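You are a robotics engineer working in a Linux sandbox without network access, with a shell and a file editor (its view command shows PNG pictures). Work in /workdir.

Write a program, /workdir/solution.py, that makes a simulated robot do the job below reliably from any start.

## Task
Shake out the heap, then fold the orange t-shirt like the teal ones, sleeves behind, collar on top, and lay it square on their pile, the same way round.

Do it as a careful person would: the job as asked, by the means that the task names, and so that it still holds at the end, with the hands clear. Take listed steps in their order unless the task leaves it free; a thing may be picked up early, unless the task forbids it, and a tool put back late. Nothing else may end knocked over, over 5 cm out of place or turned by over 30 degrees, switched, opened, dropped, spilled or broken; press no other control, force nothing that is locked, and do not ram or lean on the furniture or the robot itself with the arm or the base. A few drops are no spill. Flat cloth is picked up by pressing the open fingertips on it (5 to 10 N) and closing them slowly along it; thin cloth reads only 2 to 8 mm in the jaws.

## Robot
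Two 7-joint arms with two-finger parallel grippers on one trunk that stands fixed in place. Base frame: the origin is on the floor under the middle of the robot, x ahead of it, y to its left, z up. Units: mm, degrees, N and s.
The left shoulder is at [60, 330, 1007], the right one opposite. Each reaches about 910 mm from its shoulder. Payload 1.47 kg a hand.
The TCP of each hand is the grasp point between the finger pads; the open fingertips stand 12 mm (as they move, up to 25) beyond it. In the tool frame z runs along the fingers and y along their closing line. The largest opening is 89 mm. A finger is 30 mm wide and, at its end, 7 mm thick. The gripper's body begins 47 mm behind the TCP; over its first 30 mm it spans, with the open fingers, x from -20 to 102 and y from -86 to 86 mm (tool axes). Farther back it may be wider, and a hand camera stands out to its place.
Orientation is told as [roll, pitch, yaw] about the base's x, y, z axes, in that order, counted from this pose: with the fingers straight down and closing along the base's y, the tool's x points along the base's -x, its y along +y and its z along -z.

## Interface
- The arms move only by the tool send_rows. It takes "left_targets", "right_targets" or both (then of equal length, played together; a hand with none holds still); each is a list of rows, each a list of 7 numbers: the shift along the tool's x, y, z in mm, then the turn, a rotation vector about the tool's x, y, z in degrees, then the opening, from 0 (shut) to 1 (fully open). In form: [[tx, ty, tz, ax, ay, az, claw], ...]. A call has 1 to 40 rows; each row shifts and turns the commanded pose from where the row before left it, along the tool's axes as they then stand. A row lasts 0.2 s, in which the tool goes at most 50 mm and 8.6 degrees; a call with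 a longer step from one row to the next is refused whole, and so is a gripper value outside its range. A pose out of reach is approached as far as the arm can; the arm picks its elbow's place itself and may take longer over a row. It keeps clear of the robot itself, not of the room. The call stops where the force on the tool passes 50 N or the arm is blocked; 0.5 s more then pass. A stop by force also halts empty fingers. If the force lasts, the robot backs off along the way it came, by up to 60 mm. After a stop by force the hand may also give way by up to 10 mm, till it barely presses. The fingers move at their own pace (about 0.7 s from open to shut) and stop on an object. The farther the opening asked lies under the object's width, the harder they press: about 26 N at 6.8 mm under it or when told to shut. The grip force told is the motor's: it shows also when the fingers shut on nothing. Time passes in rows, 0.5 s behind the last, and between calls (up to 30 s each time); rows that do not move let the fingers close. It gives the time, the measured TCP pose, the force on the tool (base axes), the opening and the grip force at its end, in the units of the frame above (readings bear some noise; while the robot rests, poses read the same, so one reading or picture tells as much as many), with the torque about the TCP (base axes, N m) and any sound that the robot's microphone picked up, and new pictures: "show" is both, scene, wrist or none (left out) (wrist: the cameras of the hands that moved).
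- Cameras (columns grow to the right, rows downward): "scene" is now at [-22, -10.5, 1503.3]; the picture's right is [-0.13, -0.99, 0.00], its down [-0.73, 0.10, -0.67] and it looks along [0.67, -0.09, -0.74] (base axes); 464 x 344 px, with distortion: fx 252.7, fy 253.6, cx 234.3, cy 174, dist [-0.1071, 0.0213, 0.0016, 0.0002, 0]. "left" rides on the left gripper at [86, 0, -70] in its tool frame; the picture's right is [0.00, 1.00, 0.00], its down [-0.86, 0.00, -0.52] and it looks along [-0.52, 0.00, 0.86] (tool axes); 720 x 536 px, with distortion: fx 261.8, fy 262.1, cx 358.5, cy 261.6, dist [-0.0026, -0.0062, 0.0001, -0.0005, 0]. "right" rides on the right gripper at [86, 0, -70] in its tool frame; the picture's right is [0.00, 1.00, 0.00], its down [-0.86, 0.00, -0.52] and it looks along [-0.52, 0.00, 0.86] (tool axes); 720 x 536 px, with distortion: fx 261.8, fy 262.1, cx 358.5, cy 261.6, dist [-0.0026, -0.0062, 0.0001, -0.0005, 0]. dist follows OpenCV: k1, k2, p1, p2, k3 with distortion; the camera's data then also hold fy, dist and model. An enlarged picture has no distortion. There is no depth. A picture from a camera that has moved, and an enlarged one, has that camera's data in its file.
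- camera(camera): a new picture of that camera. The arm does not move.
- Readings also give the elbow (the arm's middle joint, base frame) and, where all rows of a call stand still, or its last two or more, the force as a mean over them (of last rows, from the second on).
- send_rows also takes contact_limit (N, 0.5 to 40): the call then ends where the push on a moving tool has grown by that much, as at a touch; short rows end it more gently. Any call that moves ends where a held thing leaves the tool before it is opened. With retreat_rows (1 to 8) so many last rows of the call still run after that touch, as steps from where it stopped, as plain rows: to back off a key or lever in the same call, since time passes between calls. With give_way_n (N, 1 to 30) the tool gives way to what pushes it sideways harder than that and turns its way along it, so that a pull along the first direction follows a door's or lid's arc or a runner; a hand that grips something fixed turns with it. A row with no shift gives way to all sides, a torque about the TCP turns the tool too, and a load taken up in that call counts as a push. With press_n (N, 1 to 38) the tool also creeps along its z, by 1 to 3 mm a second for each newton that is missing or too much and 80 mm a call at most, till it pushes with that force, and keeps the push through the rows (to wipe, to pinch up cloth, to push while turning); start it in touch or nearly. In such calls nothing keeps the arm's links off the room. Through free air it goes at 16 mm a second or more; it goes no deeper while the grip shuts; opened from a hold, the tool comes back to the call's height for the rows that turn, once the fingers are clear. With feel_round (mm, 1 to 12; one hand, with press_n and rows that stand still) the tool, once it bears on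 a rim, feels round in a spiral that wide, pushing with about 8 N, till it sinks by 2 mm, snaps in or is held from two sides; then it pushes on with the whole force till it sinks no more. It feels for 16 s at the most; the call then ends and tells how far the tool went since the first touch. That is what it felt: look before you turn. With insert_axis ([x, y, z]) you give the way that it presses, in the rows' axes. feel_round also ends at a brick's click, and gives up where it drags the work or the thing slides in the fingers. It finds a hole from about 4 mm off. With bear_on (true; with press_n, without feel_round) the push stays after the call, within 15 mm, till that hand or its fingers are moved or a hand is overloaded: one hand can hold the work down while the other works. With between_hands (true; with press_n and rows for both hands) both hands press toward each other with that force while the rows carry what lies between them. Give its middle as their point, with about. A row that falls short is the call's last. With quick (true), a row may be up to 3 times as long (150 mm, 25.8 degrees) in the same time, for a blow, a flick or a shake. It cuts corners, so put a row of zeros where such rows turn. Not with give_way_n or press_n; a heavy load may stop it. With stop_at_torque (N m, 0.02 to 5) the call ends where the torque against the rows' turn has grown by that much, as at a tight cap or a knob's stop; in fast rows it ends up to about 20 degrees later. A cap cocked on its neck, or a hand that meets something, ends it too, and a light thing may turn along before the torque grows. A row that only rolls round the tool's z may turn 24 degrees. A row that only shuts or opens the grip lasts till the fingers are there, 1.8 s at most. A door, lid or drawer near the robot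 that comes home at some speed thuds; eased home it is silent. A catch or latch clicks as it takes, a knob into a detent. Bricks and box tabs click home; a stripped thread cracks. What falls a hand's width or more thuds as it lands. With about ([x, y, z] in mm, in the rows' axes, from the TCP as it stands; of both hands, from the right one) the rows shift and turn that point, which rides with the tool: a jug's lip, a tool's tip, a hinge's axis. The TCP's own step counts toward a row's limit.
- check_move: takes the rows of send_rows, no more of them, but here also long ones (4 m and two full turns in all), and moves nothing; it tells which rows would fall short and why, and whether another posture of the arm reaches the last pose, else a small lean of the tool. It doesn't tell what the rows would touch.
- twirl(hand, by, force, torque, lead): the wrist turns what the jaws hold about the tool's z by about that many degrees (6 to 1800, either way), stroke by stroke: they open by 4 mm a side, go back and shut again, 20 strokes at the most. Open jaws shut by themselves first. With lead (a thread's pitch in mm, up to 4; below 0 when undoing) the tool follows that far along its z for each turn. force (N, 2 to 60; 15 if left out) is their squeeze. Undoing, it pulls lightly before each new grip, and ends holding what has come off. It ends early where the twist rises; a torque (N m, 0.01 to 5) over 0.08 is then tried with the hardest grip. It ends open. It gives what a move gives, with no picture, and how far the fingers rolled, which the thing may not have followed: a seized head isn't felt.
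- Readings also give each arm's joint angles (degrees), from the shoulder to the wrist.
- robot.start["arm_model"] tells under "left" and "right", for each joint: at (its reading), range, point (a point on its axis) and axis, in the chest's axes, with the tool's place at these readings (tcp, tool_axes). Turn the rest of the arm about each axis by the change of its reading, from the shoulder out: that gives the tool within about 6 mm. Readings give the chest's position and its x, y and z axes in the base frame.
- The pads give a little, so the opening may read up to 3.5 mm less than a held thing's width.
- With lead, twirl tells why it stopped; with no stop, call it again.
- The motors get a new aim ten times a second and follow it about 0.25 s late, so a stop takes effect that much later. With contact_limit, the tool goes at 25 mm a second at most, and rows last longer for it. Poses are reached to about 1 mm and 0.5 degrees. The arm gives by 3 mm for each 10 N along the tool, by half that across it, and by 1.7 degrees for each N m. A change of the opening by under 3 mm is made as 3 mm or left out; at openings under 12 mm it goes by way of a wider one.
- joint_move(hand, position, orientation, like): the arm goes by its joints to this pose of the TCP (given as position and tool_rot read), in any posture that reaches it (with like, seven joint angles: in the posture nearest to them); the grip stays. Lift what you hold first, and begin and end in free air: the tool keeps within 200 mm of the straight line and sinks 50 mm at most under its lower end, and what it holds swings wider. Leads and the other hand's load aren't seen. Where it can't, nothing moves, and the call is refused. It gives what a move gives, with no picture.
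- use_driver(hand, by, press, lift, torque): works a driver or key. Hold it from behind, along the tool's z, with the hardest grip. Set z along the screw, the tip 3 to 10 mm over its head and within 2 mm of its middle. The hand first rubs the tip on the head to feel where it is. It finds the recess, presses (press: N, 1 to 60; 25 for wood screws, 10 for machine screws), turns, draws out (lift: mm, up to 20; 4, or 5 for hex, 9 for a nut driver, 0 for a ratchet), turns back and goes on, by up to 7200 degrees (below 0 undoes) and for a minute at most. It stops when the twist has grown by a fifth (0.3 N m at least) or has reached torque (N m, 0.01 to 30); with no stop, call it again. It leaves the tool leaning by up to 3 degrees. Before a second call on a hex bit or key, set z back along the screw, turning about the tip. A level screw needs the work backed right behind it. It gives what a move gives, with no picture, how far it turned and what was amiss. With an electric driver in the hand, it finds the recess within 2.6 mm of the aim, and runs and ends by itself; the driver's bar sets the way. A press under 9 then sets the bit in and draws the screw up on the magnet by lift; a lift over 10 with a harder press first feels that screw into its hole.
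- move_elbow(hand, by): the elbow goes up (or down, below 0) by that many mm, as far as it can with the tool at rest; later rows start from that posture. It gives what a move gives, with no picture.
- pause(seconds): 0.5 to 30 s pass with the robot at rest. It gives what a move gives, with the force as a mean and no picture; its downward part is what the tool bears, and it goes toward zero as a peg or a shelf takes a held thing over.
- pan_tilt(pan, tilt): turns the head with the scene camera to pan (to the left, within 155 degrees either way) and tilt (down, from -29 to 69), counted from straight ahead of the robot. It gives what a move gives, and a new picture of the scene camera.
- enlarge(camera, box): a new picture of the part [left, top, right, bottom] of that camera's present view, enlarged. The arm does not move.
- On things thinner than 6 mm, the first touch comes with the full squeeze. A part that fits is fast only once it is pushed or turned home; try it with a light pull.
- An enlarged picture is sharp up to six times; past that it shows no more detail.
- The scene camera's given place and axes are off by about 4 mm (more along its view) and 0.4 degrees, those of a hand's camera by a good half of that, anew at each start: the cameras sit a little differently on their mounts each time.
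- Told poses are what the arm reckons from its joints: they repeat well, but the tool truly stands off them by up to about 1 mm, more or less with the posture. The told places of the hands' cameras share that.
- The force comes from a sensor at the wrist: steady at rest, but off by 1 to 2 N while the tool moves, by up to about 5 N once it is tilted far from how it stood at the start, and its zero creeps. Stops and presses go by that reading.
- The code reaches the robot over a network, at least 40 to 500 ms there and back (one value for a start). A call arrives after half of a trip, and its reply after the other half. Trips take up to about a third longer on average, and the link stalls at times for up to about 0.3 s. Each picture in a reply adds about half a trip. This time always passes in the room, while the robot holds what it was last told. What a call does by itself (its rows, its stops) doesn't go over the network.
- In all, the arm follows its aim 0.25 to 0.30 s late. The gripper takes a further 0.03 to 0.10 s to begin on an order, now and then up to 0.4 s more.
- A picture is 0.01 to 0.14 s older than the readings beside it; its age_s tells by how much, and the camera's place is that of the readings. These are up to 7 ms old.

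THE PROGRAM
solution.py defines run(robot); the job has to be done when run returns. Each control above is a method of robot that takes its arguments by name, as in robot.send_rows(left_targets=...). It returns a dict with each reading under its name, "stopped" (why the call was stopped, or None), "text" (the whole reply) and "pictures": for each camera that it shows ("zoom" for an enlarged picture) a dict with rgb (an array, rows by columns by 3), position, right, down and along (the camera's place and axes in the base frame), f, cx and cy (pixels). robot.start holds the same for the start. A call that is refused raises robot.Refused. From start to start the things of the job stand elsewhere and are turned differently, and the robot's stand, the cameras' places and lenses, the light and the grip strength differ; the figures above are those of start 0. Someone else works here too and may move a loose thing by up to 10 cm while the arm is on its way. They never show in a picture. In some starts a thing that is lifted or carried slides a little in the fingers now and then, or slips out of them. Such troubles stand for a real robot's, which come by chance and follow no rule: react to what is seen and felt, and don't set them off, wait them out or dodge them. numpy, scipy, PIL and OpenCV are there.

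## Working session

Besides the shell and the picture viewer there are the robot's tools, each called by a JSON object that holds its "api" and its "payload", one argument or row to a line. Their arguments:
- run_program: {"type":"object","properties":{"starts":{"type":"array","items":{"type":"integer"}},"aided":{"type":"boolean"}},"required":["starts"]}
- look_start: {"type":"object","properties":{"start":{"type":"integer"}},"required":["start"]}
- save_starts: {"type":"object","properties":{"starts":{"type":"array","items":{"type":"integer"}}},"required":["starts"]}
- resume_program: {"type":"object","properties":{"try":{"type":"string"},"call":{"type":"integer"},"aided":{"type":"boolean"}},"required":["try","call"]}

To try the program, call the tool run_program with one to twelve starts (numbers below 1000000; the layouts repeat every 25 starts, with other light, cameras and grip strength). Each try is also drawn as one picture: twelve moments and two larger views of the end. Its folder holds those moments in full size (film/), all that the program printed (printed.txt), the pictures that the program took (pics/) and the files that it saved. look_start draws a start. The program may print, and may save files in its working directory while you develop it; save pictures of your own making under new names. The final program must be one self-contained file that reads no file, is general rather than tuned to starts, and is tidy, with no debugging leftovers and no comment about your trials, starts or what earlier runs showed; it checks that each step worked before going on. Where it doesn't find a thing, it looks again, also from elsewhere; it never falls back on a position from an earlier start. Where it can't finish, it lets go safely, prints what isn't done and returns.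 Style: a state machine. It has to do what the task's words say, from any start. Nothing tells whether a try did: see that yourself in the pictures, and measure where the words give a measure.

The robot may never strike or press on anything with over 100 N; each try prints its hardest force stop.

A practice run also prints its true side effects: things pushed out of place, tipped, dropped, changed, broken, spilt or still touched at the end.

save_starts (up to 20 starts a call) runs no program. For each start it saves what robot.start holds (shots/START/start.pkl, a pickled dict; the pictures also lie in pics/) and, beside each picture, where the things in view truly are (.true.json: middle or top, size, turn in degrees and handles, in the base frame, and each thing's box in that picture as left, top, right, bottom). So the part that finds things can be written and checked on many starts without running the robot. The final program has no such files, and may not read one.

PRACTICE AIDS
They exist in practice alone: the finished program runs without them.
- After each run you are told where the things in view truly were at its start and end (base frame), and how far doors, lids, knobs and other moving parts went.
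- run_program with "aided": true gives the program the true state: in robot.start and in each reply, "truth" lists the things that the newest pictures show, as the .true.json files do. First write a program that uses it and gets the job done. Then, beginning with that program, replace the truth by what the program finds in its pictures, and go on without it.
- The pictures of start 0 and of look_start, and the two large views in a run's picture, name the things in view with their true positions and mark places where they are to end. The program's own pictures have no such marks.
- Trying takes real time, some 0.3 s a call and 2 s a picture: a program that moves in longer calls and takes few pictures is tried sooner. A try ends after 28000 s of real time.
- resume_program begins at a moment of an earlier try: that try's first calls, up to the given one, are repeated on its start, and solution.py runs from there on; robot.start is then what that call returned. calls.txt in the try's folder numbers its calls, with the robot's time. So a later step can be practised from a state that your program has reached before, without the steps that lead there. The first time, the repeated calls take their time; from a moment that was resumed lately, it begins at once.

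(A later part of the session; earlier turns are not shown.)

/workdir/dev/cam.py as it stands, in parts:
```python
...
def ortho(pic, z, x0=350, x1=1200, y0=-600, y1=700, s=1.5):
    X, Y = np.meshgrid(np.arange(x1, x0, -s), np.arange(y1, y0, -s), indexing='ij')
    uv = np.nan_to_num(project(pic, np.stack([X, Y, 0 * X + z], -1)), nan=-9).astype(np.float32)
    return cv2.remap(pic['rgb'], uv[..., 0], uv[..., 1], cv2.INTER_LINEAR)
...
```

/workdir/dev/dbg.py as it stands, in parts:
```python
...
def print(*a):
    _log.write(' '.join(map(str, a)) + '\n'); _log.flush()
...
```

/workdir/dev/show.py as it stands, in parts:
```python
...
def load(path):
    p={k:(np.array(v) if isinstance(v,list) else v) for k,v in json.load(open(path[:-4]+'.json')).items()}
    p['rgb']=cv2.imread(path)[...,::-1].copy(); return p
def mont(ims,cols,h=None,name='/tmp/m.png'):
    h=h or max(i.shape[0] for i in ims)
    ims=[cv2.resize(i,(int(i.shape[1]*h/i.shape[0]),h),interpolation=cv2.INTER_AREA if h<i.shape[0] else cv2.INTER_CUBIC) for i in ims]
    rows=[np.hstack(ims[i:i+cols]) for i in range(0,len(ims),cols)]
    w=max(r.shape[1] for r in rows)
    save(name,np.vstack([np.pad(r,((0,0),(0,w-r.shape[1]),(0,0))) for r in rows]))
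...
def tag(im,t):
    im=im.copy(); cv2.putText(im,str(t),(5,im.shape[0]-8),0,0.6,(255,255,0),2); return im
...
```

{"api": "run_program", "payload": {
  "starts": [7000,7001,7002,7003,7004,7005,7006,7007,7008,7009,7010,7011]
}}

```text
start 7000: the program ran to its end; ended at 721 s after 316 calls; force stops 0; side effects: none; picture: runs/037_start7000/film.png
truly, at the start (base frame, mm): orange t-shirt middle [641.0, -41.0, 772.0], its own corners (two of the hem, then the upper outer ends) [[562.0, -45.0, 741.0], [634.0, -36.0, 741.0], [690.0, -139.0, 741.0], [586.0, 36.0, 741.0]], the middle of its top edge [725.0, -63.0, 745.0], 21% lying open
truly, at the end (base frame, mm): orange t-shirt middle [618.0, 355.0, 798.0], its own corners (two of the hem, then the upper outer ends) [[714.0, 400.0, 785.0], [687.0, 322.0, 789.0], [659.0, 340.0, 783.0], [662.0, 338.0, 804.0]], the middle of its top edge [734.0, 350.0, 783.0], 28% lying open; folded teal t-shirt middle [623.0, 356.0, 771.0], turned -92.0 degrees; washing basket middle [828.0, -339.0, 780.0], turned -168.0 degrees; folded teal t-shirt middle [633.0, 346.0, 750.0], turned -95.0 degrees
inspect: the shirt on the pile is not smooth
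shake_out: the shirt has been moved
shake_out: the shirt has been moved
The shirt lies folded on the pile, within 10 mm of its edges.

start 7001: the program ran to its end; ended at 267 s after 109 calls; force stops 0; side effects: none; picture: runs/037_start7001/film.png
truly, at the start (base frame, mm): orange t-shirt middle [635.0, -59.0, 772.0], its own corners (two of the hem, then the upper outer ends) [[714.0, -55.0, 741.0], [642.0, -64.0, 741.0], [586.0, 39.0, 741.0], [690.0, -136.0, 741.0]], the middle of its top edge [551.0, -37.0, 745.0], 20% lying open; folded teal t-shirt middle [612.0, 356.0, 771.0], turned -86.0 degrees; folded teal t-shirt middle [626.0, 351.0, 750.0], turned -89.0 degrees
truly, at the end (base frame, mm): orange t-shirt middle [602.0, 356.0, 799.0], its own corners (two of the hem, then the upper outer ends) [[682.0, 399.0, 783.0], [657.0, 349.0, 783.0], [623.0, 370.0, 798.0], [634.0, 350.0, 810.0]], the middle of its top edge [706.0, 360.0, 783.0], 27% lying open; folded teal t-shirt middle [612.0, 356.0, 771.0], turned -86.0 degrees; folded teal t-shirt middle [626.0, 351.0, 750.0], turned -89.0 degrees; washing basket middle [871.0, -318.0, 780.0], turned 176.0 degrees
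The shirt lies folded on the pile, within 7 mm of its edges.

start 7002: the program ran to its end; ended at 583 s after 238 calls; force stops 0; side effects: none; picture: runs/037_start7002/film.png
truly, at the start (base frame, mm): orange t-shirt middle [635.0, -59.0, 772.0], its own corners (two of the hem, then the upper outer ends) [[714.0, -55.0, 741.0], [642.0, -64.0, 741.0], [586.0, 39.0, 741.0], [690.0, -136.0, 741.0]], the middle of its top edge [551.0, -37.0, 745.0], 20% lying open; folded teal t-shirt middle [643.0, 349.0, 771.0], turned -69.0 degrees; folded teal t-shirt middle [656.0, 347.0, 750.0], turned -72.0 degrees
truly, at the end (base frame, mm): orange t-shirt middle [633.0, 311.0, 799.0], its own corners (two of the hem, then the upper outer ends) [[697.0, 349.0, 786.0], [684.0, 282.0, 798.0], [654.0, 301.0, 792.0], [693.0, 318.0, 786.0]], the middle of its top edge [747.0, 326.0, 783.0], 28% lying open; folded teal t-shirt middle [643.0, 316.0, 771.0], turned -82.0 degrees; folded teal t-shirt middle [657.0, 323.0, 750.0], turned -81.0 degrees; washing basket middle [893.0, -334.0, 780.0], turned -171.0 degrees
inspect: the shirt is not square on the pile (19 mm off)
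The shirt lies folded on the pile, within 8 mm of its edges.

start 7003: the program ran to its end; ended at 476 s after 194 calls; force stops 0; side effects: none; picture: runs/037_start7003/film.png
truly, at the start (base frame, mm): orange t-shirt middle [635.0, -59.0, 772.0], its own corners (two of the hem, then the upper outer ends) [[714.0, -54.0, 741.0], [642.0, -63.0, 741.0], [586.0, 39.0, 741.0], [690.0, -136.0, 741.0]], the middle of its top edge [551.0, -37.0, 745.0], 20% lying open; folded teal t-shirt middle [619.0, 355.0, 771.0], turned -89.0 degrees; folded teal t-shirt middle [630.0, 347.0, 750.0], turned -92.0 degrees
truly, at the end (base frame, mm): orange t-shirt middle [612.0, 352.0, 798.0], its own corners (two of the hem, then the upper outer ends) [[678.0, 394.0, 788.0], [678.0, 326.0, 785.0], [638.0, 371.0, 792.0], [643.0, 336.0, 811.0]], the middle of its top edge [730.0, 346.0, 783.0], 29% lying open; folded teal t-shirt middle [619.0, 355.0, 771.0], turned -89.0 degrees; washing basket middle [828.0, -338.0, 780.0], turned 179.0 degrees; folded teal t-shirt middle [630.0, 347.0, 750.0], turned -92.0 degrees
spread: the shirt does not hang from both hem corners
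The shirt lies folded on the pile, within 15 mm of its edges.

start 7004: the program ran to its end; ended at 298 s after 121 calls; force stops 0; side effects: none; picture: runs/037_start7004/film.png
truly, at the start (base frame, mm): orange t-shirt middle [635.0, -59.0, 772.0], its own corners (two of the hem, then the upper outer ends) [[714.0, -54.0, 741.0], [642.0, -63.0, 741.0], [586.0, 39.0, 741.0], [690.0, -136.0, 741.0]], the middle of its top edge [551.0, -37.0, 745.0], 20% lying open
truly, at the end (base frame, mm): orange t-shirt middle [629.0, 343.0, 800.0], its own corners (two of the hem, then the upper outer ends) [[722.0, 388.0, 783.0], [670.0, 319.0, 786.0], [664.0, 326.0, 798.0], [667.0, 341.0, 805.0]], the middle of its top edge [749.0, 340.0, 783.0], 29% lying open; folded teal t-shirt middle [639.0, 344.0, 771.0], turned -93.0 degrees; folded teal t-shirt middle [651.0, 341.0, 750.0], turned -92.0 degrees; washing basket middle [834.0, -362.0, 780.0], turned -177.0 degrees
The shirt lies folded on the pile, within 10 mm of its edges.

start 7005: the program ran to its end; ended at 274 s after 93 calls; force stops 0; side effects: none; picture: runs/037_start7005/film.png
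truly, at the start (base frame, mm): orange t-shirt middle [641.0, -41.0, 772.0], its own corners (two of the hem, then the upper outer ends) [[562.0, -45.0, 741.0], [634.0, -36.0, 741.0], [690.0, -139.0, 741.0], [586.0, 36.0, 741.0]], the middle of its top edge [725.0, -63.0, 745.0], 21% lying open
truly, at the end (base frame, mm): orange t-shirt middle [617.0, 355.0, 799.0], its own corners (two of the hem, then the upper outer ends) [[677.0, 391.0, 789.0], [682.0, 345.0, 787.0], [670.0, 363.0, 792.0], [639.0, 370.0, 803.0]], the middle of its top edge [723.0, 354.0, 783.0], 28% lying open; folded teal t-shirt middle [635.0, 356.0, 771.0], turned -88.0 degrees; folded teal t-shirt middle [646.0, 349.0, 750.0], turned -91.0 degrees; washing basket middle [850.0, -337.0, 780.0], turned -175.0 degrees
The shirt lies folded on the pile, within 16 mm of its edges.

start 7006: the program ran to its end; ended at 325 s after 135 calls; force stops 0; side effects: none; picture: runs/037_start7006/film.png
truly, at the start (base frame, mm): orange t-shirt middle [635.0, -59.0, 772.0], its own corners (two of the hem, then the upper outer ends) [[714.0, -54.0, 741.0], [642.0, -63.0, 741.0], [586.0, 39.0, 741.0], [690.0, -136.0, 741.0]], the middle of its top edge [551.0, -37.0, 745.0], 20% lying open
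truly, at the end (base frame, mm): orange t-shirt middle [631.0, 356.0, 799.0], its own corners (two of the hem, then the upper outer ends) [[723.0, 409.0, 791.0], [676.0, 354.0, 784.0], [651.0, 363.0, 794.0], [657.0, 369.0, 799.0]], the middle of its top edge [745.0, 347.0, 783.0], 29% lying open; folded teal t-shirt middle [639.0, 356.0, 771.0], turned -92.0 degrees; folded teal t-shirt middle [649.0, 345.0, 750.0], turned -95.0 degrees; washing basket middle [878.0, -361.0, 780.0], turned -176.0 degrees
spread: the shirt does not hang from both hem corners
The shirt lies folded on the pile, within 13 mm of its edges.

start 7007: the program ran to its end; ended at 263 s after 94 calls; force stops 0; side effects: none; picture: runs/037_start7007/film.png
truly, at the start (base frame, mm): orange t-shirt middle [641.0, -41.0, 772.0], its own corners (two of the hem, then the upper outer ends) [[562.0, -45.0, 741.0], [634.0, -36.0, 741.0], [690.0, -139.0, 741.0], [586.0, 36.0, 741.0]], the middle of its top edge [725.0, -63.0, 745.0], 21% lying open
truly, at the end (base frame, mm): orange t-shirt middle [624.0, 349.0, 800.0], its own corners (two of the hem, then the upper outer ends) [[709.0, 380.0, 791.0], [653.0, 338.0, 785.0], [668.0, 341.0, 791.0], [663.0, 355.0, 804.0]], the middle of its top edge [742.0, 346.0, 783.0], 28% lying open; folded teal t-shirt middle [633.0, 353.0, 771.0], turned -91.0 degrees; folded teal t-shirt middle [643.0, 344.0, 750.0], turned -94.0 degrees; washing basket middle [890.0, -333.0, 780.0], turned -177.0 degrees
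The shirt lies folded on the pile, within 8 mm of its edges.

start 7008: the program ran to its end; ended at 231 s after 94 calls; force stops 0; side effects: none; picture: runs/037_start7008/film.png
truly, at the start (base frame, mm): orange t-shirt middle [641.0, -41.0, 772.0], its own corners (two of the hem, then the upper outer ends) [[562.0, -45.0, 741.0], [634.0, -36.0, 741.0], [690.0, -139.0, 741.0], [586.0, 36.0, 741.0]], the middle of its top edge [725.0, -63.0, 745.0], 21% lying open; folded teal t-shirt middle [605.0, 353.0, 771.0], turned -97.0 degrees; folded teal t-shirt middle [614.0, 338.0, 750.0], turned -100.0 degrees
truly, at the end (base frame, mm): orange t-shirt middle [602.0, 352.0, 799.0], its own corners (two of the hem, then the upper outer ends) [[666.0, 381.0, 796.0], [649.0, 312.0, 790.0], [649.0, 331.0, 783.0], [632.0, 343.0, 795.0]], the middle of its top edge [714.0, 337.0, 783.0], 28% lying open; folded teal t-shirt middle [605.0, 353.0, 771.0], turned -97.0 degrees; folded teal t-shirt middle [614.0, 338.0, 750.0], turned -100.0 degrees; washing basket middle [917.0, -344.0, 780.0], turned 180.0 degrees
The shirt lies folded on the pile, within 8 mm of its edges.

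start 7009: the program ran to its end; ended at 254 s after 108 calls; force stops 0; side effects: none; picture: runs/037_start7009/film.png
truly, at the start (base frame, mm): orange t-shirt middle [635.0, -59.0, 772.0], its own corners (two of the hem, then the upper outer ends) [[714.0, -55.0, 741.0], [642.0, -64.0, 741.0], [586.0, 39.0, 741.0], [690.0, -136.0, 741.0]], the middle of its top edge [551.0, -37.0, 745.0], 20% lying open; folded teal t-shirt middle [633.0, 357.0, 771.0], turned -92.0 degrees; folded teal t-shirt middle [644.0, 346.0, 750.0], turned -94.0 degrees
truly, at the end (base frame, mm): orange t-shirt middle [621.0, 356.0, 801.0], its own corners (two of the hem, then the upper outer ends) [[690.0, 391.0, 786.0], [649.0, 315.0, 786.0], [654.0, 316.0, 795.0], [651.0, 352.0, 793.0]], the middle of its top edge [740.0, 351.0, 783.0], 27% lying open; folded teal t-shirt middle [633.0, 357.0, 771.0], turned -92.0 degrees; folded teal t-shirt middle [644.0, 346.0, 750.0], turned -94.0 degrees; washing basket middle [865.0, -358.0, 780.0], turned 178.0 degrees
The shirt lies folded on the pile, within 8 mm of its edges.

start 7010: the program ran to its end; ended at 244 s after 103 calls; force stops 0; side effects: none; picture: runs/037_start7010/film.png
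truly, at the start (base frame, mm): orange t-shirt middle [641.0, -41.0, 772.0], its own corners (two of the hem, then the upper outer ends) [[562.0, -45.0, 741.0], [634.0, -36.0, 741.0], [690.0, -139.0, 741.0], [586.0, 36.0, 741.0]], the middle of its top edge [725.0, -63.0, 745.0], 21% lying open; folded teal t-shirt middle [634.0, 354.0, 771.0], turned -86.0 degrees; folded teal t-shirt middle [647.0, 349.0, 750.0], turned -89.0 degrees
truly, at the end (base frame, mm): orange t-shirt middle [627.0, 343.0, 798.0], its own corners (two of the hem, then the upper outer ends) [[706.0, 378.0, 785.0], [657.0, 323.0, 786.0], [668.0, 317.0, 782.0], [664.0, 346.0, 785.0]], the middle of its top edge [744.0, 347.0, 782.0], 29% lying open; folded teal t-shirt middle [631.0, 342.0, 771.0], turned -92.0 degrees; folded teal t-shirt middle [644.0, 340.0, 750.0], turned -92.0 degrees; washing basket middle [905.0, -336.0, 780.0], turned -170.0 degrees
The shirt lies folded on the pile, within 16 mm of its edges.

start 7011: the program ran to its end; ended at 742 s after 300 calls; force stops 0; side effects: none; picture: runs/037_start7011/film.png
truly, at the start (base frame, mm): orange t-shirt middle [635.0, -59.0, 772.0], its own corners (two of the hem, then the upper outer ends) [[714.0, -54.0, 741.0], [642.0, -63.0, 741.0], [586.0, 39.0, 741.0], [690.0, -136.0, 741.0]], the middle of its top edge [551.0, -37.0, 745.0], 20% lying open; folded teal t-shirt middle [645.0, 353.0, 771.0], turned -89.0 degrees; folded teal t-shirt middle [656.0, 345.0, 750.0], turned -92.0 degrees
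truly, at the end (base frame, mm): orange t-shirt middle [632.0, 347.0, 799.0], its own corners (two of the hem, then the upper outer ends) [[716.0, 384.0, 784.0], [681.0, 335.0, 790.0], [664.0, 366.0, 787.0], [686.0, 333.0, 796.0]], the middle of its top edge [752.0, 337.0, 783.0], 28% lying open; folded teal t-shirt middle [643.0, 345.0, 771.0], turned -93.0 degrees; folded teal t-shirt middle [655.0, 342.0, 750.0], turned -93.0 degrees; washing basket middle [914.0, -349.0, 780.0], turned -172.0 degrees
inspect: the shirt is not square on the pile (24 mm off)
The shirt lies folded on the pile, within 13 mm of its edges.
```

```bash
cd /workdir; ls runs/037_start7000 runs/037_start7000/film; ls runs/037_start7000/pics | tail -12; python3 -c "
from PIL import Image
print(Image.open('runs/037_start7000/film.png').size)"; sed -n 1,80p dev/show.py
```

```text
runs/037_start7000:
calls.txt
film
film.png
pics
printed.txt
solution.py

runs/037_start7000/film:
00_0s.png
01_38s.png
02_70s.png
03_109s.png
04_164s.png
05_228s.png
06_311s.png
07_413s.png
08_525s.png
09_566s.png
10_637s.png
11_721s.png
349_left.json
349_left.png
349_right.json
349_right.png
359_left.json
359_left.png
360_zoom.json
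360_zoom.png
361_left.json
361_left.png
362_zoom.json
362_zoom.png
(1280, 1000)
import sys,glob,json,pickle; sys.path.insert(0,'/workdir/dev')
from cam import *
def load(path):
    p={k:(np.array(v) if isinstance(v,list) else v) for k,v in json.load(open(path[:-4]+'.json')).items()}
    p['rgb']=cv2.imread(path)[...,::-1].copy(); return p
def mont(ims,cols,h=None,name='/tmp/m.png'):
    h=h or max(i.shape[0] for i in ims)
    ims=[cv2.resize(i,(int(i.shape[1]*h/i.shape[0]),h),interpolation=cv2.INTER_AREA if h<i.shape[0] else cv2.INTER_CUBIC) for i in ims]
    rows=[np.hstack(ims[i:i+cols]) for i in range(0,len(ims),cols)]
    w=max(r.shape[1] for r in rows)
    save(name,np.vstack([np.pad(r,((0,0),(0,w-r.shape[1]),(0,0))) for r in rows]))
def top(path,z=743,box=(400,950,-350,350),s=1.0):
    p=load(path) if isinstance(path,str) else path
    return grid(ortho(p,z,*box,s),*box,s)
def tag(im,t):
    im=im.copy(); cv2.putText(im,str(t),(5,im.shape[0]-8),0,0.6,(255,255,0),2); return im
def pk(path):
    d=pickle.load(open(path,'rb')); p=d['pictures']; return p.get('zoom') or p.get('left'), d.get('T')
def toppk(path,box=(400,950,-300,300),s=1.0,z=743):
    p,T=pk(path); im=ortho(p,z,*box,s); gain=max(1,150/np.percentile(im.max(2),80)); im=cv2.convertScaleAbs(im,alpha=gain)
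    if T:
        for q,c in zip(T['own_corners']+[T['neck']],[(0,255,0)]*2+[(0,255,255)]*2+[(255,0,255)]):
            cv2.circle(im,(int((box[3]-q[1])/s),int((box[1]-q[0])/s)),3,c,-1)
    for x in range(-(-box[0]//100)*100,box[1],100): cv2.putText(im,'-%d'%x,(0,int((box[1]-x)/s)+4),0,0.4,(255,255,255))
    for y in range(-(-box[2]//100)*100,box[3],100): cv2.putText(im,'|%d'%y,(int((box[3]-y)/s)-1,10),0,0.4,(255,255,255))
    return tag(im,path.split('/')[-2][4:]+' '+path.split('/')[-1][:-4]+(' %.2f'%T['lies_open'] if T else ''))
def stages(run,starts,tags,h=300):
    ims=[]
    for s in starts:
        fs=sorted(glob.glob(f'/workdir/runs/{run}_start{s}/*.pkl')); fs=[f for f in fs if any(f[:-4].endswith(t) for t in tags)]
        row=[toppk(f,(450,850,180,520),1.0,800) if 'final' in f else toppk(f,(410,910,-230,230)) for f in fs]
        ims.append(np.hstack([cv2.resize(i,(int(i.shape[1]*h/i.shape[0]),h),interpolation=cv2.INTER_AREA) for i in row]))
    mont(ims,1,h)
def finals(run,starts,h=250,cols=9,extra=('carry','oblique')):
    ims=[]
    for s in starts:
        f=sorted(glob.glob(f'/workdir/runs/{run}_start{s}/*_final.pkl'))
        if not f: continue
        d=pickle.load(open(f[-1],'rb')); P=d['P']; box=(470,820,195,515); im=toppk(f[-1],box,1.0,797)
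        if P:
            a=np.radians(P['yaw']+90); u=np.array([np.cos(a),np.sin(a)]); v=np.array([-u[1],u[0]])
            c=[np.array(P['centre'][:2])+i*114.5*u+j*94.5*v for i,j in ((1,1),(1,-1),(-1,-1),(-1,1))]
            cv2.polylines(im,[np.int32([(box[3]-q[1],box[1]-q[0]) for q in c])],True,(0,255,255),1)
        ims.append(im)
        for t in extra:
            g=sorted(glob.glob(f'/workdir/runs/{run}_start{s}/*_{t}.pkl'))
            if g: r=pk(g[-1])[0]['rgb']; w=r.shape[1]; ims.append(np.ascontiguousarray(r[:,w//7:w-w//7]))
    mont(ims,cols,h)
def brief(run,starts):
    for s in starts:
        out=[]; n=0
        for l in open(f'/workdir/runs/{run}_start{s}/log.txt'):
            l=l.strip()
            if l.startswith('=='):
                if l.split()[1]!='look': out.append(l.split()[1])
            elif l.startswith('!!'):
                n+=1
                l=l[3:].replace('hand out of reach, approached as far as the arm can: ','').replace('the arm would meet the other arm','MEET')
                if n<4: out.append(l[:110])
            elif l[0] not in '#T' and not l.startswith(('find_','is_creased','felt','still','strip','surface','edge','hardest','CARRY')) or l.startswith('The'): out.append('<'+l[:230]+'>')
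        if n>3: out.append('(%d !!)'%n)
        print(' '.join(out))
def seq(run,s,first=0,last=99,cols=6,h=270,box=(380,930,-330,330)):
    fs=[f for f in sorted(glob.glob(f'/workdir/runs/{run}_start{s}/*.pkl')) if not any(t in f for t in ('carry','second','oblique','survey','sight'))]
    return [toppk(f,box) for f in fs if first<=int(f.split('/')[-1].split('_')[0])<=last]
def packets(run,starts,which=(-1,),cols=6,h=330,oblique=True):
    ims=[]
    for s in starts:
        fs=sorted(glob.glob(f'/workdir/runs/{run}_start{s}/*.pkl')); idx=[i for i,f in enumerate(fs) if 'oblique' in f]
        for w in which:
            if not idx: continue
            i=idx[w]; d=pickle.load(open(fs[i-1],'rb')); P=d['P']; cx,cy=map(int,P['centre'][:2]); box=(cx-150,cx+150,cy-136,cy+136)
            a,b=toppk(fs[i-1],box,.8,794),toppk(fs[i-2],box,.8,794); m=a.shape[1]//2; im=a.copy(); im[:-30,m:]=b[:-30,m:]
            t=np.radians(P['yaw']+90); u=np.array([np.cos(t),np.sin(t)]); v=np.array([-u[1],u[0]])
            c=[np.array(P['centre'][:2])+i*114.5*u+j*94.5*v for i,j in ((1,1),(1,-1),(-1,-1),(-1,1))]
            cv2.polylines(im,[np.int32([((box[3]-q[1])/.8,(box[1]-q[0])/.8) for q in c])],True,(0,255,255),1); ims.append(im)
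        if oblique and idx: r=pk(fs[idx[which[-1]]])[0]['rgb']; w=r.shape[1]; ims.append(np.ascontiguousarray(r[:,w//7:w-w//7]))
    mont(ims,cols,h)
```

View /workdir/runs/037_start7005/film.png

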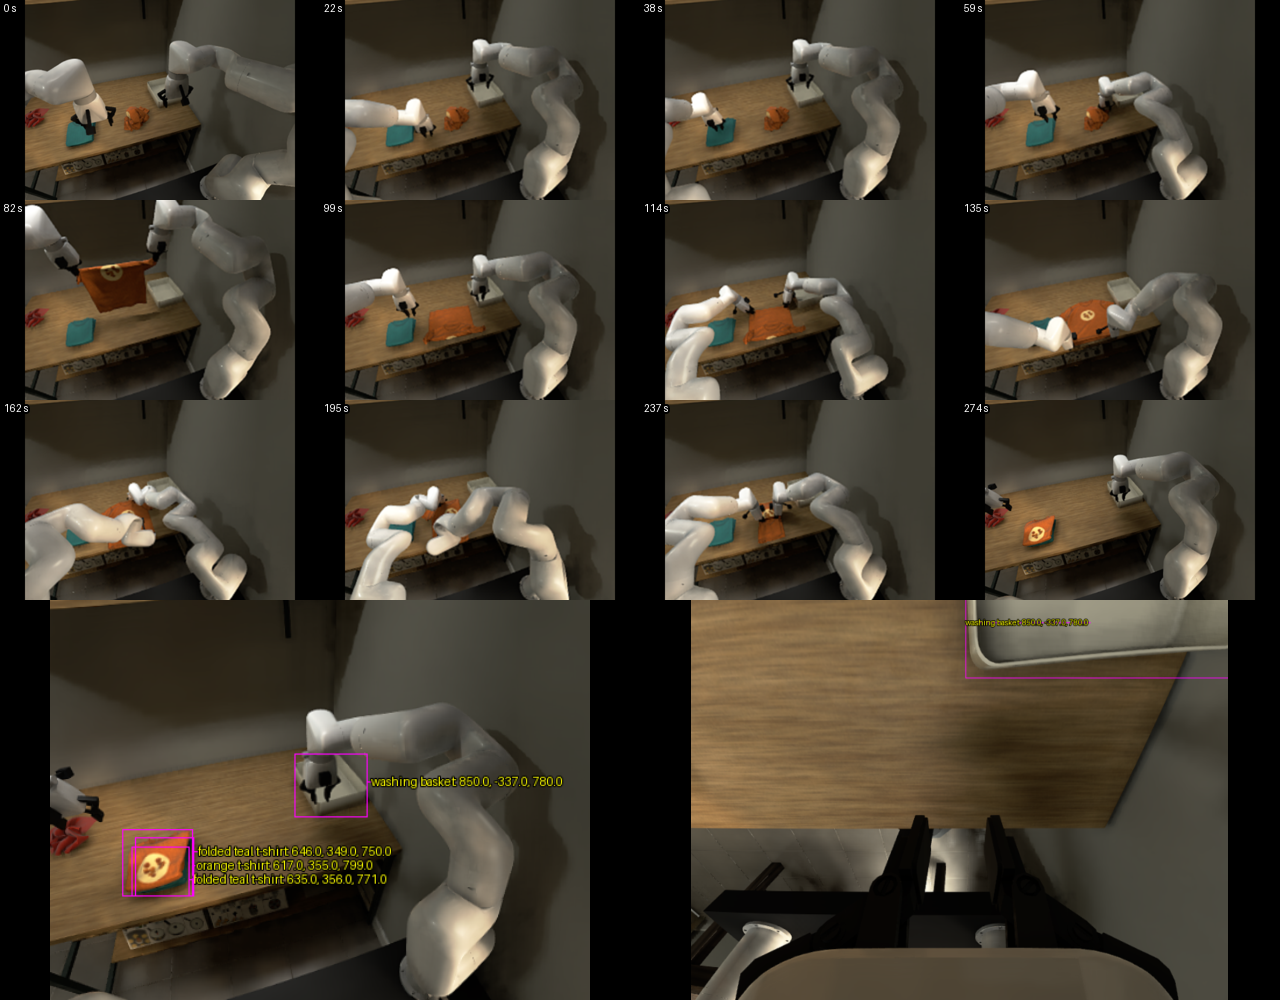

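```bash
cd /workdir/dev; cat > fin.py <<'E'
from show import *
def final(run,truth,cols=4,h=380,oblique=False):
    ims=[]
    for s,(cx,cy,yaw) in truth.items():
        fs=sorted(glob.glob(f'/workdir/runs/{run}_start{s}/pics/*_zoom.png'),key=lambda f:int(f.split('/')[-1].split('_')[0]))
        box=(cx-155,cx+155,cy-140,cy+140)
        a,b=[ortho(load(f),794,*box,.8) for f in (fs[-1],fs[-2])]
        m=a.shape[1]//2; im=a.copy(); im[:,m:]=b[:,m:]
        im=cv2.convertScaleAbs(im,alpha=max(1,170/np.percentile(im.max(2),80)))
        t=np.radians(yaw+90); u=np.array([np.cos(t),np.sin(t)]); v=np.array([-u[1],u[0]])
        for g,col in ((0,(0,255,255)),(25,(255,255,255))):
            c=[np.array([cx,cy])+i*(114.5+g)*u+j*(94.5+g)*v for i,j in ((1,1),(1,-1),(-1,-1),(-1,1))]
            cv2.polylines(im,[np.int32([((box[3]-q[1])/.8,(box[1]-q[0])/.8) for q in c])],True,col,1)
        ims.append(tag(im,s))
    mont(ims,cols,h)
E
python3 -c "
from fin import *
final('037',{7000:(623,356,-92),7001:(612,356,-86),7002:(643,316,-82),7003:(619,355,-89),7004:(639,344,-93),7005:(635,356,-88),7006:(639,356,-92),7007:(633,353,-91),7008:(605,353,-97),7009:(633,357,-92),7010:(631,342,-92),7011:(643,345,-93)})"
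```

```text
(no output)
```

View /tmp/m.png

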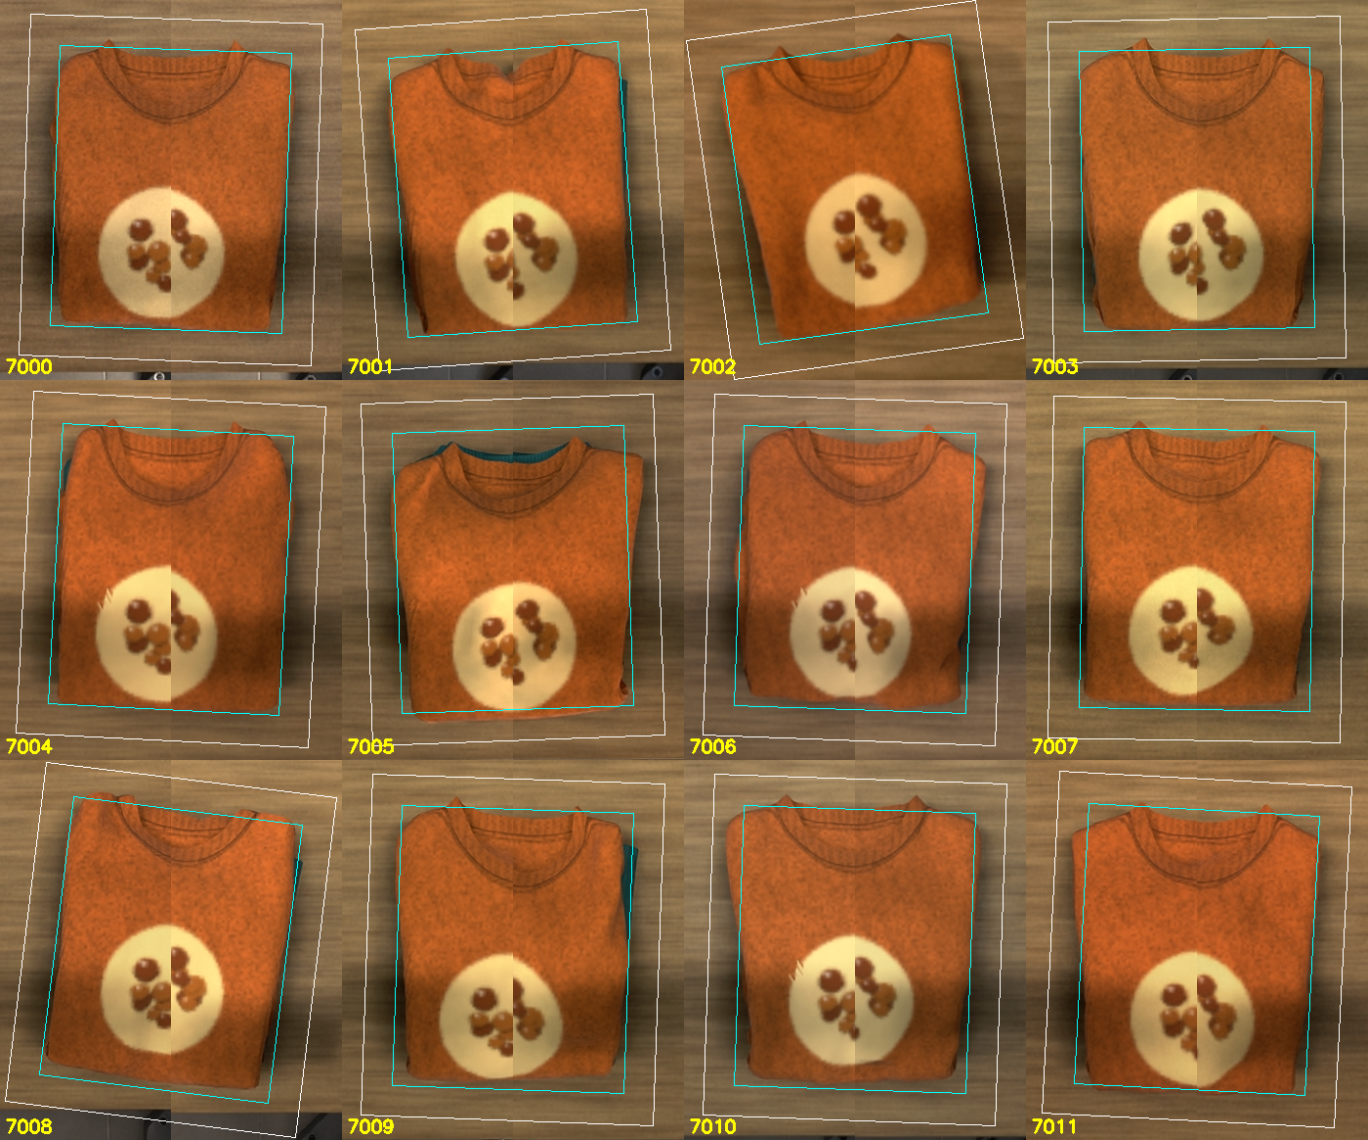

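{"api": "run_program", "payload": {
  "starts": [7012,7013,7014,7015,7016,7017,7018,7019,7020,7021,7022,7023]
}}

```text
start 7012: the program ran to its end; ended at 377 s after 169 calls; force stops 1, the hardest at 50 N; side effects: none; picture: runs/038_start7012/film.png
truly, at the start (base frame, mm): orange t-shirt middle [641.0, -41.0, 772.0], its own corners (two of the hem, then the upper outer ends) [[562.0, -45.0, 741.0], [634.0, -36.0, 741.0], [690.0, -139.0, 741.0], [586.0, 36.0, 741.0]], the middle of its top edge [725.0, -63.0, 745.0], 21% lying open; folded teal t-shirt middle [642.0, 356.0, 771.0], turned -87.0 degrees; folded teal t-shirt middle [653.0, 349.0, 750.0], turned -90.0 degrees
truly, at the end (base frame, mm): orange t-shirt middle [627.0, 348.0, 799.0], its own corners (two of the hem, then the upper outer ends) [[695.0, 372.0, 786.0], [679.0, 320.0, 789.0], [666.0, 332.0, 805.0], [668.0, 352.0, 791.0]], the middle of its top edge [747.0, 349.0, 783.0], 28% lying open; folded teal t-shirt middle [639.0, 345.0, 771.0], turned -92.0 degrees; folded teal t-shirt middle [651.0, 341.0, 750.0], turned -92.0 degrees; washing basket middle [874.0, -323.0, 780.0], turned 174.0 degrees
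shake_out: stopped in row 28 (right hand): the force on the tool passed its limit at 50 N (the readings are from after the stop); the commanded pose is now the measured one
The shirt lies folded on the pile, within 8 mm of its edges.

start 7013: the program ran to its end; ended at 419 s after 168 calls; force stops 0; side effects: none; picture: runs/038_start7013/film.png
truly, at the start (base frame, mm): orange t-shirt middle [635.0, -59.0, 772.0], its own corners (two of the hem, then the upper outer ends) [[714.0, -54.0, 741.0], [642.0, -63.0, 741.0], [586.0, 39.0, 741.0], [690.0, -136.0, 741.0]], the middle of its top edge [551.0, -37.0, 745.0], 20% lying open; folded teal t-shirt middle [655.0, 352.0, 771.0], turned -86.0 degrees; folded teal t-shirt middle [669.0, 348.0, 750.0], turned -89.0 degrees
truly, at the end (base frame, mm): orange t-shirt middle [640.0, 337.0, 798.0], its own corners (two of the hem, then the upper outer ends) [[698.0, 373.0, 792.0], [678.0, 308.0, 801.0], [695.0, 330.0, 787.0], [687.0, 359.0, 786.0]], the middle of its top edge [761.0, 325.0, 782.0], 29% lying open; folded teal t-shirt middle [650.0, 332.0, 771.0], turned -94.0 degrees; folded teal t-shirt middle [662.0, 327.0, 750.0], turned -94.0 degrees; washing basket middle [878.0, -358.0, 780.0], turned 176.0 degrees
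spread: no cloth in the right hand
The shirt lies folded on the pile, within 10 mm of its edges.

start 7014: the program ran to its end; ended at 520 s after 218 calls; force stops 0; side effects: none; picture: runs/038_start7014/film.png
truly, at the start (base frame, mm): orange t-shirt middle [641.0, -41.0, 772.0], its own corners (two of the hem, then the upper outer ends) [[562.0, -45.0, 741.0], [634.0, -36.0, 741.0], [690.0, -139.0, 741.0], [586.0, 36.0, 741.0]], the middle of its top edge [725.0, -63.0, 745.0], 21% lying open; folded teal t-shirt middle [668.0, 350.0, 771.0], turned -75.0 degrees; folded teal t-shirt middle [681.0, 352.0, 750.0], turned -78.0 degrees
truly, at the end (base frame, mm): orange t-shirt middle [663.0, 314.0, 801.0], its own corners (two of the hem, then the upper outer ends) [[713.0, 354.0, 794.0], [710.0, 298.0, 787.0], [698.0, 309.0, 792.0], [711.0, 339.0, 786.0]], the middle of its top edge [778.0, 308.0, 782.0], 28% lying open; folded teal t-shirt middle [665.0, 315.0, 771.0], turned -88.0 degrees; folded teal t-shirt middle [680.0, 316.0, 750.0], turned -88.0 degrees; washing basket middle [855.0, -368.0, 780.0], turned 177.0 degrees
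inspect: the shirt is not square on the pile (19 mm off)
The shirt lies folded on the pile, within 9 mm of its edges.

start 7015: the program ran to its end; ended at 531 s after 218 calls; force stops 0; side effects: none; picture: runs/038_start7015/film.png
truly, at the start (base frame, mm): orange t-shirt middle [641.0, -41.0, 772.0], its own corners (two of the hem, then the upper outer ends) [[562.0, -45.0, 741.0], [634.0, -36.0, 741.0], [690.0, -139.0, 741.0], [586.0, 36.0, 741.0]], the middle of its top edge [725.0, -63.0, 745.0], 21% lying open
truly, at the end (base frame, mm): orange t-shirt middle [632.0, 340.0, 800.0], its own corners (two of the hem, then the upper outer ends) [[683.0, 373.0, 795.0], [683.0, 310.0, 793.0], [673.0, 319.0, 800.0], [655.0, 317.0, 796.0]], the middle of its top edge [743.0, 329.0, 783.0], 26% lying open; folded teal t-shirt middle [638.0, 341.0, 771.0], turned -94.0 degrees; folded teal t-shirt middle [650.0, 336.0, 750.0], turned -93.0 degrees; washing basket middle [921.0, -363.0, 780.0], turned -179.0 degrees
inspect: the shirt on the pile is not smooth
The shirt lies folded on the pile, within 8 mm of its edges.

start 7016: the program ran to its end; ended at 379 s after 161 calls; force stops 0; side effects: none; picture: runs/038_start7016/film.png
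truly, at the start (base frame, mm): orange t-shirt middle [635.0, -59.0, 772.0], its own corners (two of the hem, then the upper outer ends) [[714.0, -54.0, 741.0], [642.0, -63.0, 741.0], [586.0, 39.0, 741.0], [690.0, -136.0, 741.0]], the middle of its top edge [551.0, -37.0, 745.0], 20% lying open; folded teal t-shirt middle [642.0, 356.0, 771.0], turned -87.0 degrees; folded teal t-shirt middle [653.0, 349.0, 750.0], turned -90.0 degrees
truly, at the end (base frame, mm): orange t-shirt middle [627.0, 343.0, 799.0], its own corners (two of the hem, then the upper outer ends) [[716.0, 379.0, 786.0], [658.0, 333.0, 784.0], [659.0, 322.0, 797.0], [662.0, 326.0, 797.0]], the middle of its top edge [746.0, 346.0, 783.0], 29% lying open; folded teal t-shirt middle [638.0, 344.0, 771.0], turned -93.0 degrees; washing basket middle [832.0, -339.0, 780.0], turned -179.0 degrees; folded teal t-shirt middle [651.0, 340.0, 750.0], turned -93.0 degrees
The shirt lies folded on the pile, within 11 mm of its edges.

start 7017: the program ran to its end; ended at 404 s after 165 calls; force stops 0; side effects: none; picture: runs/038_start7017/film.png
truly, at the start (base frame, mm): orange t-shirt middle [635.0, -59.0, 772.0], its own corners (two of the hem, then the upper outer ends) [[714.0, -54.0, 741.0], [642.0, -63.0, 741.0], [586.0, 39.0, 741.0], [690.0, -136.0, 741.0]], the middle of its top edge [551.0, -37.0, 745.0], 20% lying open
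truly, at the end (base frame, mm): orange t-shirt middle [628.0, 335.0, 803.0], its own corners (two of the hem, then the upper outer ends) [[678.0, 383.0, 783.0], [682.0, 311.0, 785.0], [661.0, 322.0, 799.0], [659.0, 346.0, 799.0]], the middle of its top edge [753.0, 326.0, 782.0], 28% lying open; folded teal t-shirt middle [638.0, 343.0, 771.0], turned -93.0 degrees; folded teal t-shirt middle [650.0, 339.0, 750.0], turned -93.0 degrees; washing basket middle [924.0, -351.0, 780.0], turned 171.0 degrees
The shirt lies folded on the pile, within 10 mm of its edges.

start 7018: the program ran to its end; ended at 295 s after 118 calls; force stops 0; side effects: none; picture: runs/038_start7018/film.png
truly, at the start (base frame, mm): orange t-shirt middle [635.0, -59.0, 772.0], its own corners (two of the hem, then the upper outer ends) [[714.0, -54.0, 741.0], [642.0, -63.0, 741.0], [586.0, 39.0, 741.0], [690.0, -136.0, 741.0]], the middle of its top edge [551.0, -37.0, 745.0], 20% lying open
truly, at the end (base frame, mm): orange t-shirt middle [629.0, 341.0, 798.0], its own corners (two of the hem, then the upper outer ends) [[703.0, 362.0, 785.0], [681.0, 318.0, 786.0], [671.0, 322.0, 804.0], [659.0, 348.0, 797.0]], the middle of its top edge [747.0, 334.0, 783.0], 28% lying open; folded teal t-shirt middle [638.0, 341.0, 771.0], turned -93.0 degrees; folded teal t-shirt middle [650.0, 337.0, 750.0], turned -93.0 degrees; washing basket middle [888.0, -316.0, 780.0], turned 174.0 degrees
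The shirt lies folded on the pile, within 10 mm of its edges.

start 7019: the program ran to its end; ended at 285 s after 107 calls; force stops 0; side effects: none; picture: runs/038_start7019/film.png
truly, at the start (base frame, mm): orange t-shirt middle [635.0, -109.0, 772.0], its own corners (two of the hem, then the upper outer ends) [[714.0, -104.0, 741.0], [642.0, -113.0, 741.0], [586.0, -11.0, 741.0], [690.0, -186.0, 741.0]], the middle of its top edge [551.0, -87.0, 745.0], 20% lying open; folded teal t-shirt middle [634.0, 303.0, 771.0], turned -86.0 degrees; folded teal t-shirt middle [648.0, 298.0, 750.0], turned -89.0 degrees
truly, at the end (base frame, mm): orange t-shirt middle [628.0, 300.0, 799.0], its own corners (two of the hem, then the upper outer ends) [[697.0, 342.0, 788.0], [711.0, 269.0, 792.0], [676.0, 294.0, 793.0], [652.0, 309.0, 799.0]], the middle of its top edge [738.0, 313.0, 783.0], 26% lying open; folded teal t-shirt middle [634.0, 303.0, 771.0], turned -86.0 degrees; folded teal t-shirt middle [648.0, 298.0, 750.0], turned -89.0 degrees; washing basket middle [882.0, -393.0, 780.0], turned -179.0 degrees
The shirt lies folded on the pile, within 10 mm of its edges.

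start 7020: the program ran to its end; ended at 248 s after 106 calls; force stops 0; side effects: none; picture: runs/038_start7020/film.png
truly, at the start (base frame, mm): orange t-shirt middle [641.0, -41.0, 772.0], its own corners (two of the hem, then the upper outer ends) [[562.0, -45.0, 741.0], [634.0, -36.0, 741.0], [690.0, -139.0, 741.0], [586.0, 36.0, 741.0]], the middle of its top edge [725.0, -63.0, 745.0], 21% lying open
truly, at the end (base frame, mm): orange t-shirt middle [623.0, 348.0, 797.0], its own corners (two of the hem, then the upper outer ends) [[677.0, 402.0, 792.0], [676.0, 290.0, 800.0], [674.0, 333.0, 786.0], [664.0, 364.0, 789.0]], the middle of its top edge [751.0, 349.0, 783.0], 29% lying open; folded teal t-shirt middle [639.0, 346.0, 771.0], turned -92.0 degrees; folded teal t-shirt middle [652.0, 344.0, 750.0], turned -92.0 degrees; washing basket middle [913.0, -343.0, 780.0], turned -177.0 degrees
The shirt lies folded on the pile, within 16 mm of its edges.

start 7021: the program ran to its end; ended at 270 s after 119 calls; force stops 0; side effects: none; picture: runs/038_start7021/film.png
truly, at the start (base frame, mm): orange t-shirt middle [635.0, -59.0, 772.0], its own corners (two of the hem, then the upper outer ends) [[714.0, -55.0, 741.0], [642.0, -64.0, 741.0], [586.0, 39.0, 741.0], [690.0, -136.0, 741.0]], the middle of its top edge [551.0, -37.0, 745.0], 20% lying open; folded teal t-shirt middle [642.0, 355.0, 771.0], turned -87.0 degrees; folded teal t-shirt middle [653.0, 349.0, 750.0], turned -90.0 degrees
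truly, at the end (base frame, mm): orange t-shirt middle [627.0, 350.0, 799.0], its own corners (two of the hem, then the upper outer ends) [[707.0, 407.0, 790.0], [677.0, 344.0, 783.0], [662.0, 326.0, 801.0], [654.0, 371.0, 796.0]], the middle of its top edge [740.0, 333.0, 783.0], 28% lying open; folded teal t-shirt middle [638.0, 343.0, 771.0], turned -93.0 degrees; washing basket middle [819.0, -356.0, 780.0], turned 178.0 degrees; folded teal t-shirt middle [651.0, 339.0, 750.0], turned -93.0 degrees
The shirt lies folded on the pile, within 13 mm of its edges.

start 7022: the program ran to its end; ended at 252 s after 105 calls; force stops 0; side effects: none; picture: runs/038_start7022/film.png
truly, at the start (base frame, mm): orange t-shirt middle [641.0, -41.0, 772.0], its own corners (two of the hem, then the upper outer ends) [[562.0, -45.0, 741.0], [634.0, -36.0, 741.0], [690.0, -139.0, 741.0], [586.0, 36.0, 741.0]], the middle of its top edge [725.0, -63.0, 745.0], 21% lying open; folded teal t-shirt middle [666.0, 352.0, 771.0], turned -80.0 degrees; folded teal t-shirt middle [679.0, 353.0, 750.0], turned -82.0 degrees
truly, at the end (base frame, mm): orange t-shirt middle [653.0, 325.0, 800.0], its own corners (two of the hem, then the upper outer ends) [[738.0, 389.0, 786.0], [682.0, 265.0, 783.0], [674.0, 281.0, 805.0], [681.0, 313.0, 796.0]], the middle of its top edge [776.0, 318.0, 782.0], 29% lying open; folded teal t-shirt middle [661.0, 319.0, 771.0], turned -93.0 degrees; washing basket middle [838.0, -329.0, 780.0], turned 180.0 degrees; folded teal t-shirt middle [672.0, 315.0, 750.0], turned -93.0 degrees
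The shirt lies folded on the pile, within 13 mm of its edges.

start 7023: the program ran to its end; ended at 242 s after 104 calls; force stops 0; side effects: none; picture: runs/038_start7023/film.png
truly, at the start (base frame, mm): orange t-shirt middle [641.0, -41.0, 772.0], its own corners (two of the hem, then the upper outer ends) [[562.0, -45.0, 741.0], [634.0, -36.0, 741.0], [690.0, -139.0, 741.0], [586.0, 36.0, 741.0]], the middle of its top edge [725.0, -63.0, 745.0], 21% lying open; folded teal t-shirt middle [648.0, 354.0, 771.0], turned -91.0 degrees; folded teal t-shirt middle [658.0, 344.0, 750.0], turned -94.0 degrees
truly, at the end (base frame, mm): orange t-shirt middle [634.0, 349.0, 800.0], its own corners (two of the hem, then the upper outer ends) [[697.0, 399.0, 789.0], [687.0, 317.0, 787.0], [689.0, 316.0, 790.0], [662.0, 343.0, 785.0]], the middle of its top edge [746.0, 346.0, 783.0], 28% lying open; folded teal t-shirt middle [645.0, 345.0, 771.0], turned -95.0 degrees; folded teal t-shirt middle [657.0, 339.0, 750.0], turned -95.0 degrees; washing basket middle [873.0, -325.0, 780.0], turned -163.0 degrees
The shirt lies folded on the pile, within 14 mm of its edges.
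```

```bash
cd /workdir/dev; cat > useq.py <<'E'
from show import *
def num(f): return int(f.split('/')[-1].split('_')[0])
def looks(run,s,first=0,last=9999,box=(380,930,-330,480)):
    fs=sorted(glob.glob(f'/workdir/runs/{run}_start{s}/pics/*_zoom.png'),key=num)
    ims=[]
    for f in fs:
        if not first<=num(f)<=last: continue
        p=load(f); w=load(f.replace('%03d_zoom'%num(f),'%03d_left'%(num(f)-1)))
        a=ortho(w,743,*box,1.5); b=ortho(p,743,*box,1.5); m=b.max(2)>0; a[m]=b[m]
        a=cv2.convertScaleAbs(a,alpha=max(1,150/np.percentile(a.max(2),80)))
        ims.append(tag(a,'%s %d'%(s,num(f))))
    return ims
E
python3 -c "
from useq import *
mont(looks('037',7000),6,210)"
```

```text
Traceback (most recent call last):
  File "<string>", line 3, in <module>
    mont(looks('037',7000),6,210)
         ~~~~~^^^^^^^^^^^^
  File "/workdir/dev/useq.py", line 8, in looks
    p=load(f); w=load(f.replace('%03d_zoom'%num(f),'%03d_left'%(num(f)-1)))
                 ~~~~^^^^^^^^^^^^^^^^^^^^^^^^^^^^^^^^^^^^^^^^^^^^^^^^^^^^^^
  File "/workdir/dev/show.py", line 4, in load
    p={k:(np.array(v) if isinstance(v,list) else v) for k,v in json.load(open(path[:-4]+'.json')).items()}
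                                                                         ~~~~^^^^^^^^^^^^^^^^^^^
FileNotFoundError: [Errno 2] No such file or directory: '/workdir/runs/037_start7000/pics/007_left.json'
```

View /tmp/m.png

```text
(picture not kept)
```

```bash
cd /workdir/dev; python3 -c "
from fin import *
final('038',{7012:(639,345,-92),7013:(650,332,-94),7014:(665,315,-88),7015:(638,341,-94),7016:(638,344,-93),7017:(638,343,-93),7018:(638,341,-93),7019:(634,303,-86),7020:(639,346,-92),7021:(638,343,-93),7022:(661,319,-93),7023:(645,345,-95)})"; ls ../runs/038_start7012/pics | grep png | tr '\n' ' '; echo; cut -c1-200 ../runs/038_start7012/calls.txt | head -75
```

```text
000_left.png 000_right.png 000_scene.png 004_left.png 005_zoom.png 006_left.png 007_zoom.png 025_left.png 026_zoom.png 029_right.png 035_left.png 044_scene.png 051_left.png 052_zoom.png 053_left.png 053_right.png 063_scene.png 069_left.png 071_zoom.png 073_right.png 079_left.png 088_scene.png 099_left.png 100_zoom.png 101_left.png 101_right.png 110_scene.png 116_left.png 117_zoom.png 118_left.png 118_right.png 126_scene.png 131_left.png 133_zoom.png 134_left.png 134_right.png 143_scene.png 149_left.png 150_zoom.png 151_left.png 151_right.png 161_left.png 162_zoom.png 163_left.png 163_right.png 174_left.png 175_zoom.png 179_left.png 181_zoom.png 182_left.png 183_zoom.png 186_left.png 187_zoom.png 188_left.png 188_right.png 199_left.png 200_zoom.png 201_left.png 202_zoom.png 
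1 3.8 s joint_move
2 8.0 s joint_move
3 9.8 s send_rows
4 9.9 s enlarge
5 12.4 s send_rows
6 12.4 s enlarge
7 16.4 s send_rows
8 17.6 s send_rows
9 18.8 s send_rows
10 19.9 s send_rows
11 21.2 s send_rows
12 22.6 s send_rows
13 25.9 s send_rows
14 27.1 s send_rows
15 28.3 s send_rows
16 29.5 s send_rows
17 30.9 s send_rows
18 32.5 s joint_move
19 34.4 s joint_move
20 37.2 s send_rows
21 37.3 s enlarge
22 39.9 s send_rows
23 41.7 s send_rows
24 43.5 s send_rows
25 44.7 s send_rows
26 46.5 s send_rows
27 47.8 s send_rows
28 49.3 s send_rows
29 52.0 s send_rows
30 53.4 s send_rows
31 55.2 s send_rows
32 58.4 s send_rows
33 59.5 s send_rows
34 60.5 s send_rows
35 62.7 s send_rows
36 67.8 s send_rows
37 70.0 s send_rows
38 71.5 s joint_move
39 73.0 s joint_move
40 75.0 s send_rows
41 75.1 s enlarge
42 78.8 s send_rows
43 80.9 s send_rows
44 82.1 s send_rows
45 83.9 s send_rows
46 87.2 s send_rows
47 91.9 s send_rows
48 92.9 s send_rows
49 95.0 s send_rows
50 99.5 s send_rows
51 101.8 s send_rows
52 103.4 s joint_move
53 105.2 s joint_move
54 107.2 s send_rows
55 107.3 s enlarge
56 110.8 s send_rows
57 112.5 s send_rows
58 114.3 s send_rows
59 115.6 s send_rows
60 117.3 s send_rows
61 118.7 s send_rows
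62 120.8 s send_rows
63 122.9 s send_rows
64 124.1 s send_rows
65 126.4 s send_rows
66 130.2 s send_rows
67 132.2 s send_rows
68 134.1 s send_rows
69 136.8 s send_rows
70 143.8 s send_rows
71 144.6 s send_rows
72 146.8 s send_rows
73 148.8 s send_rows
74 150.9 s joint_move
75 153.1 s joint_move
```

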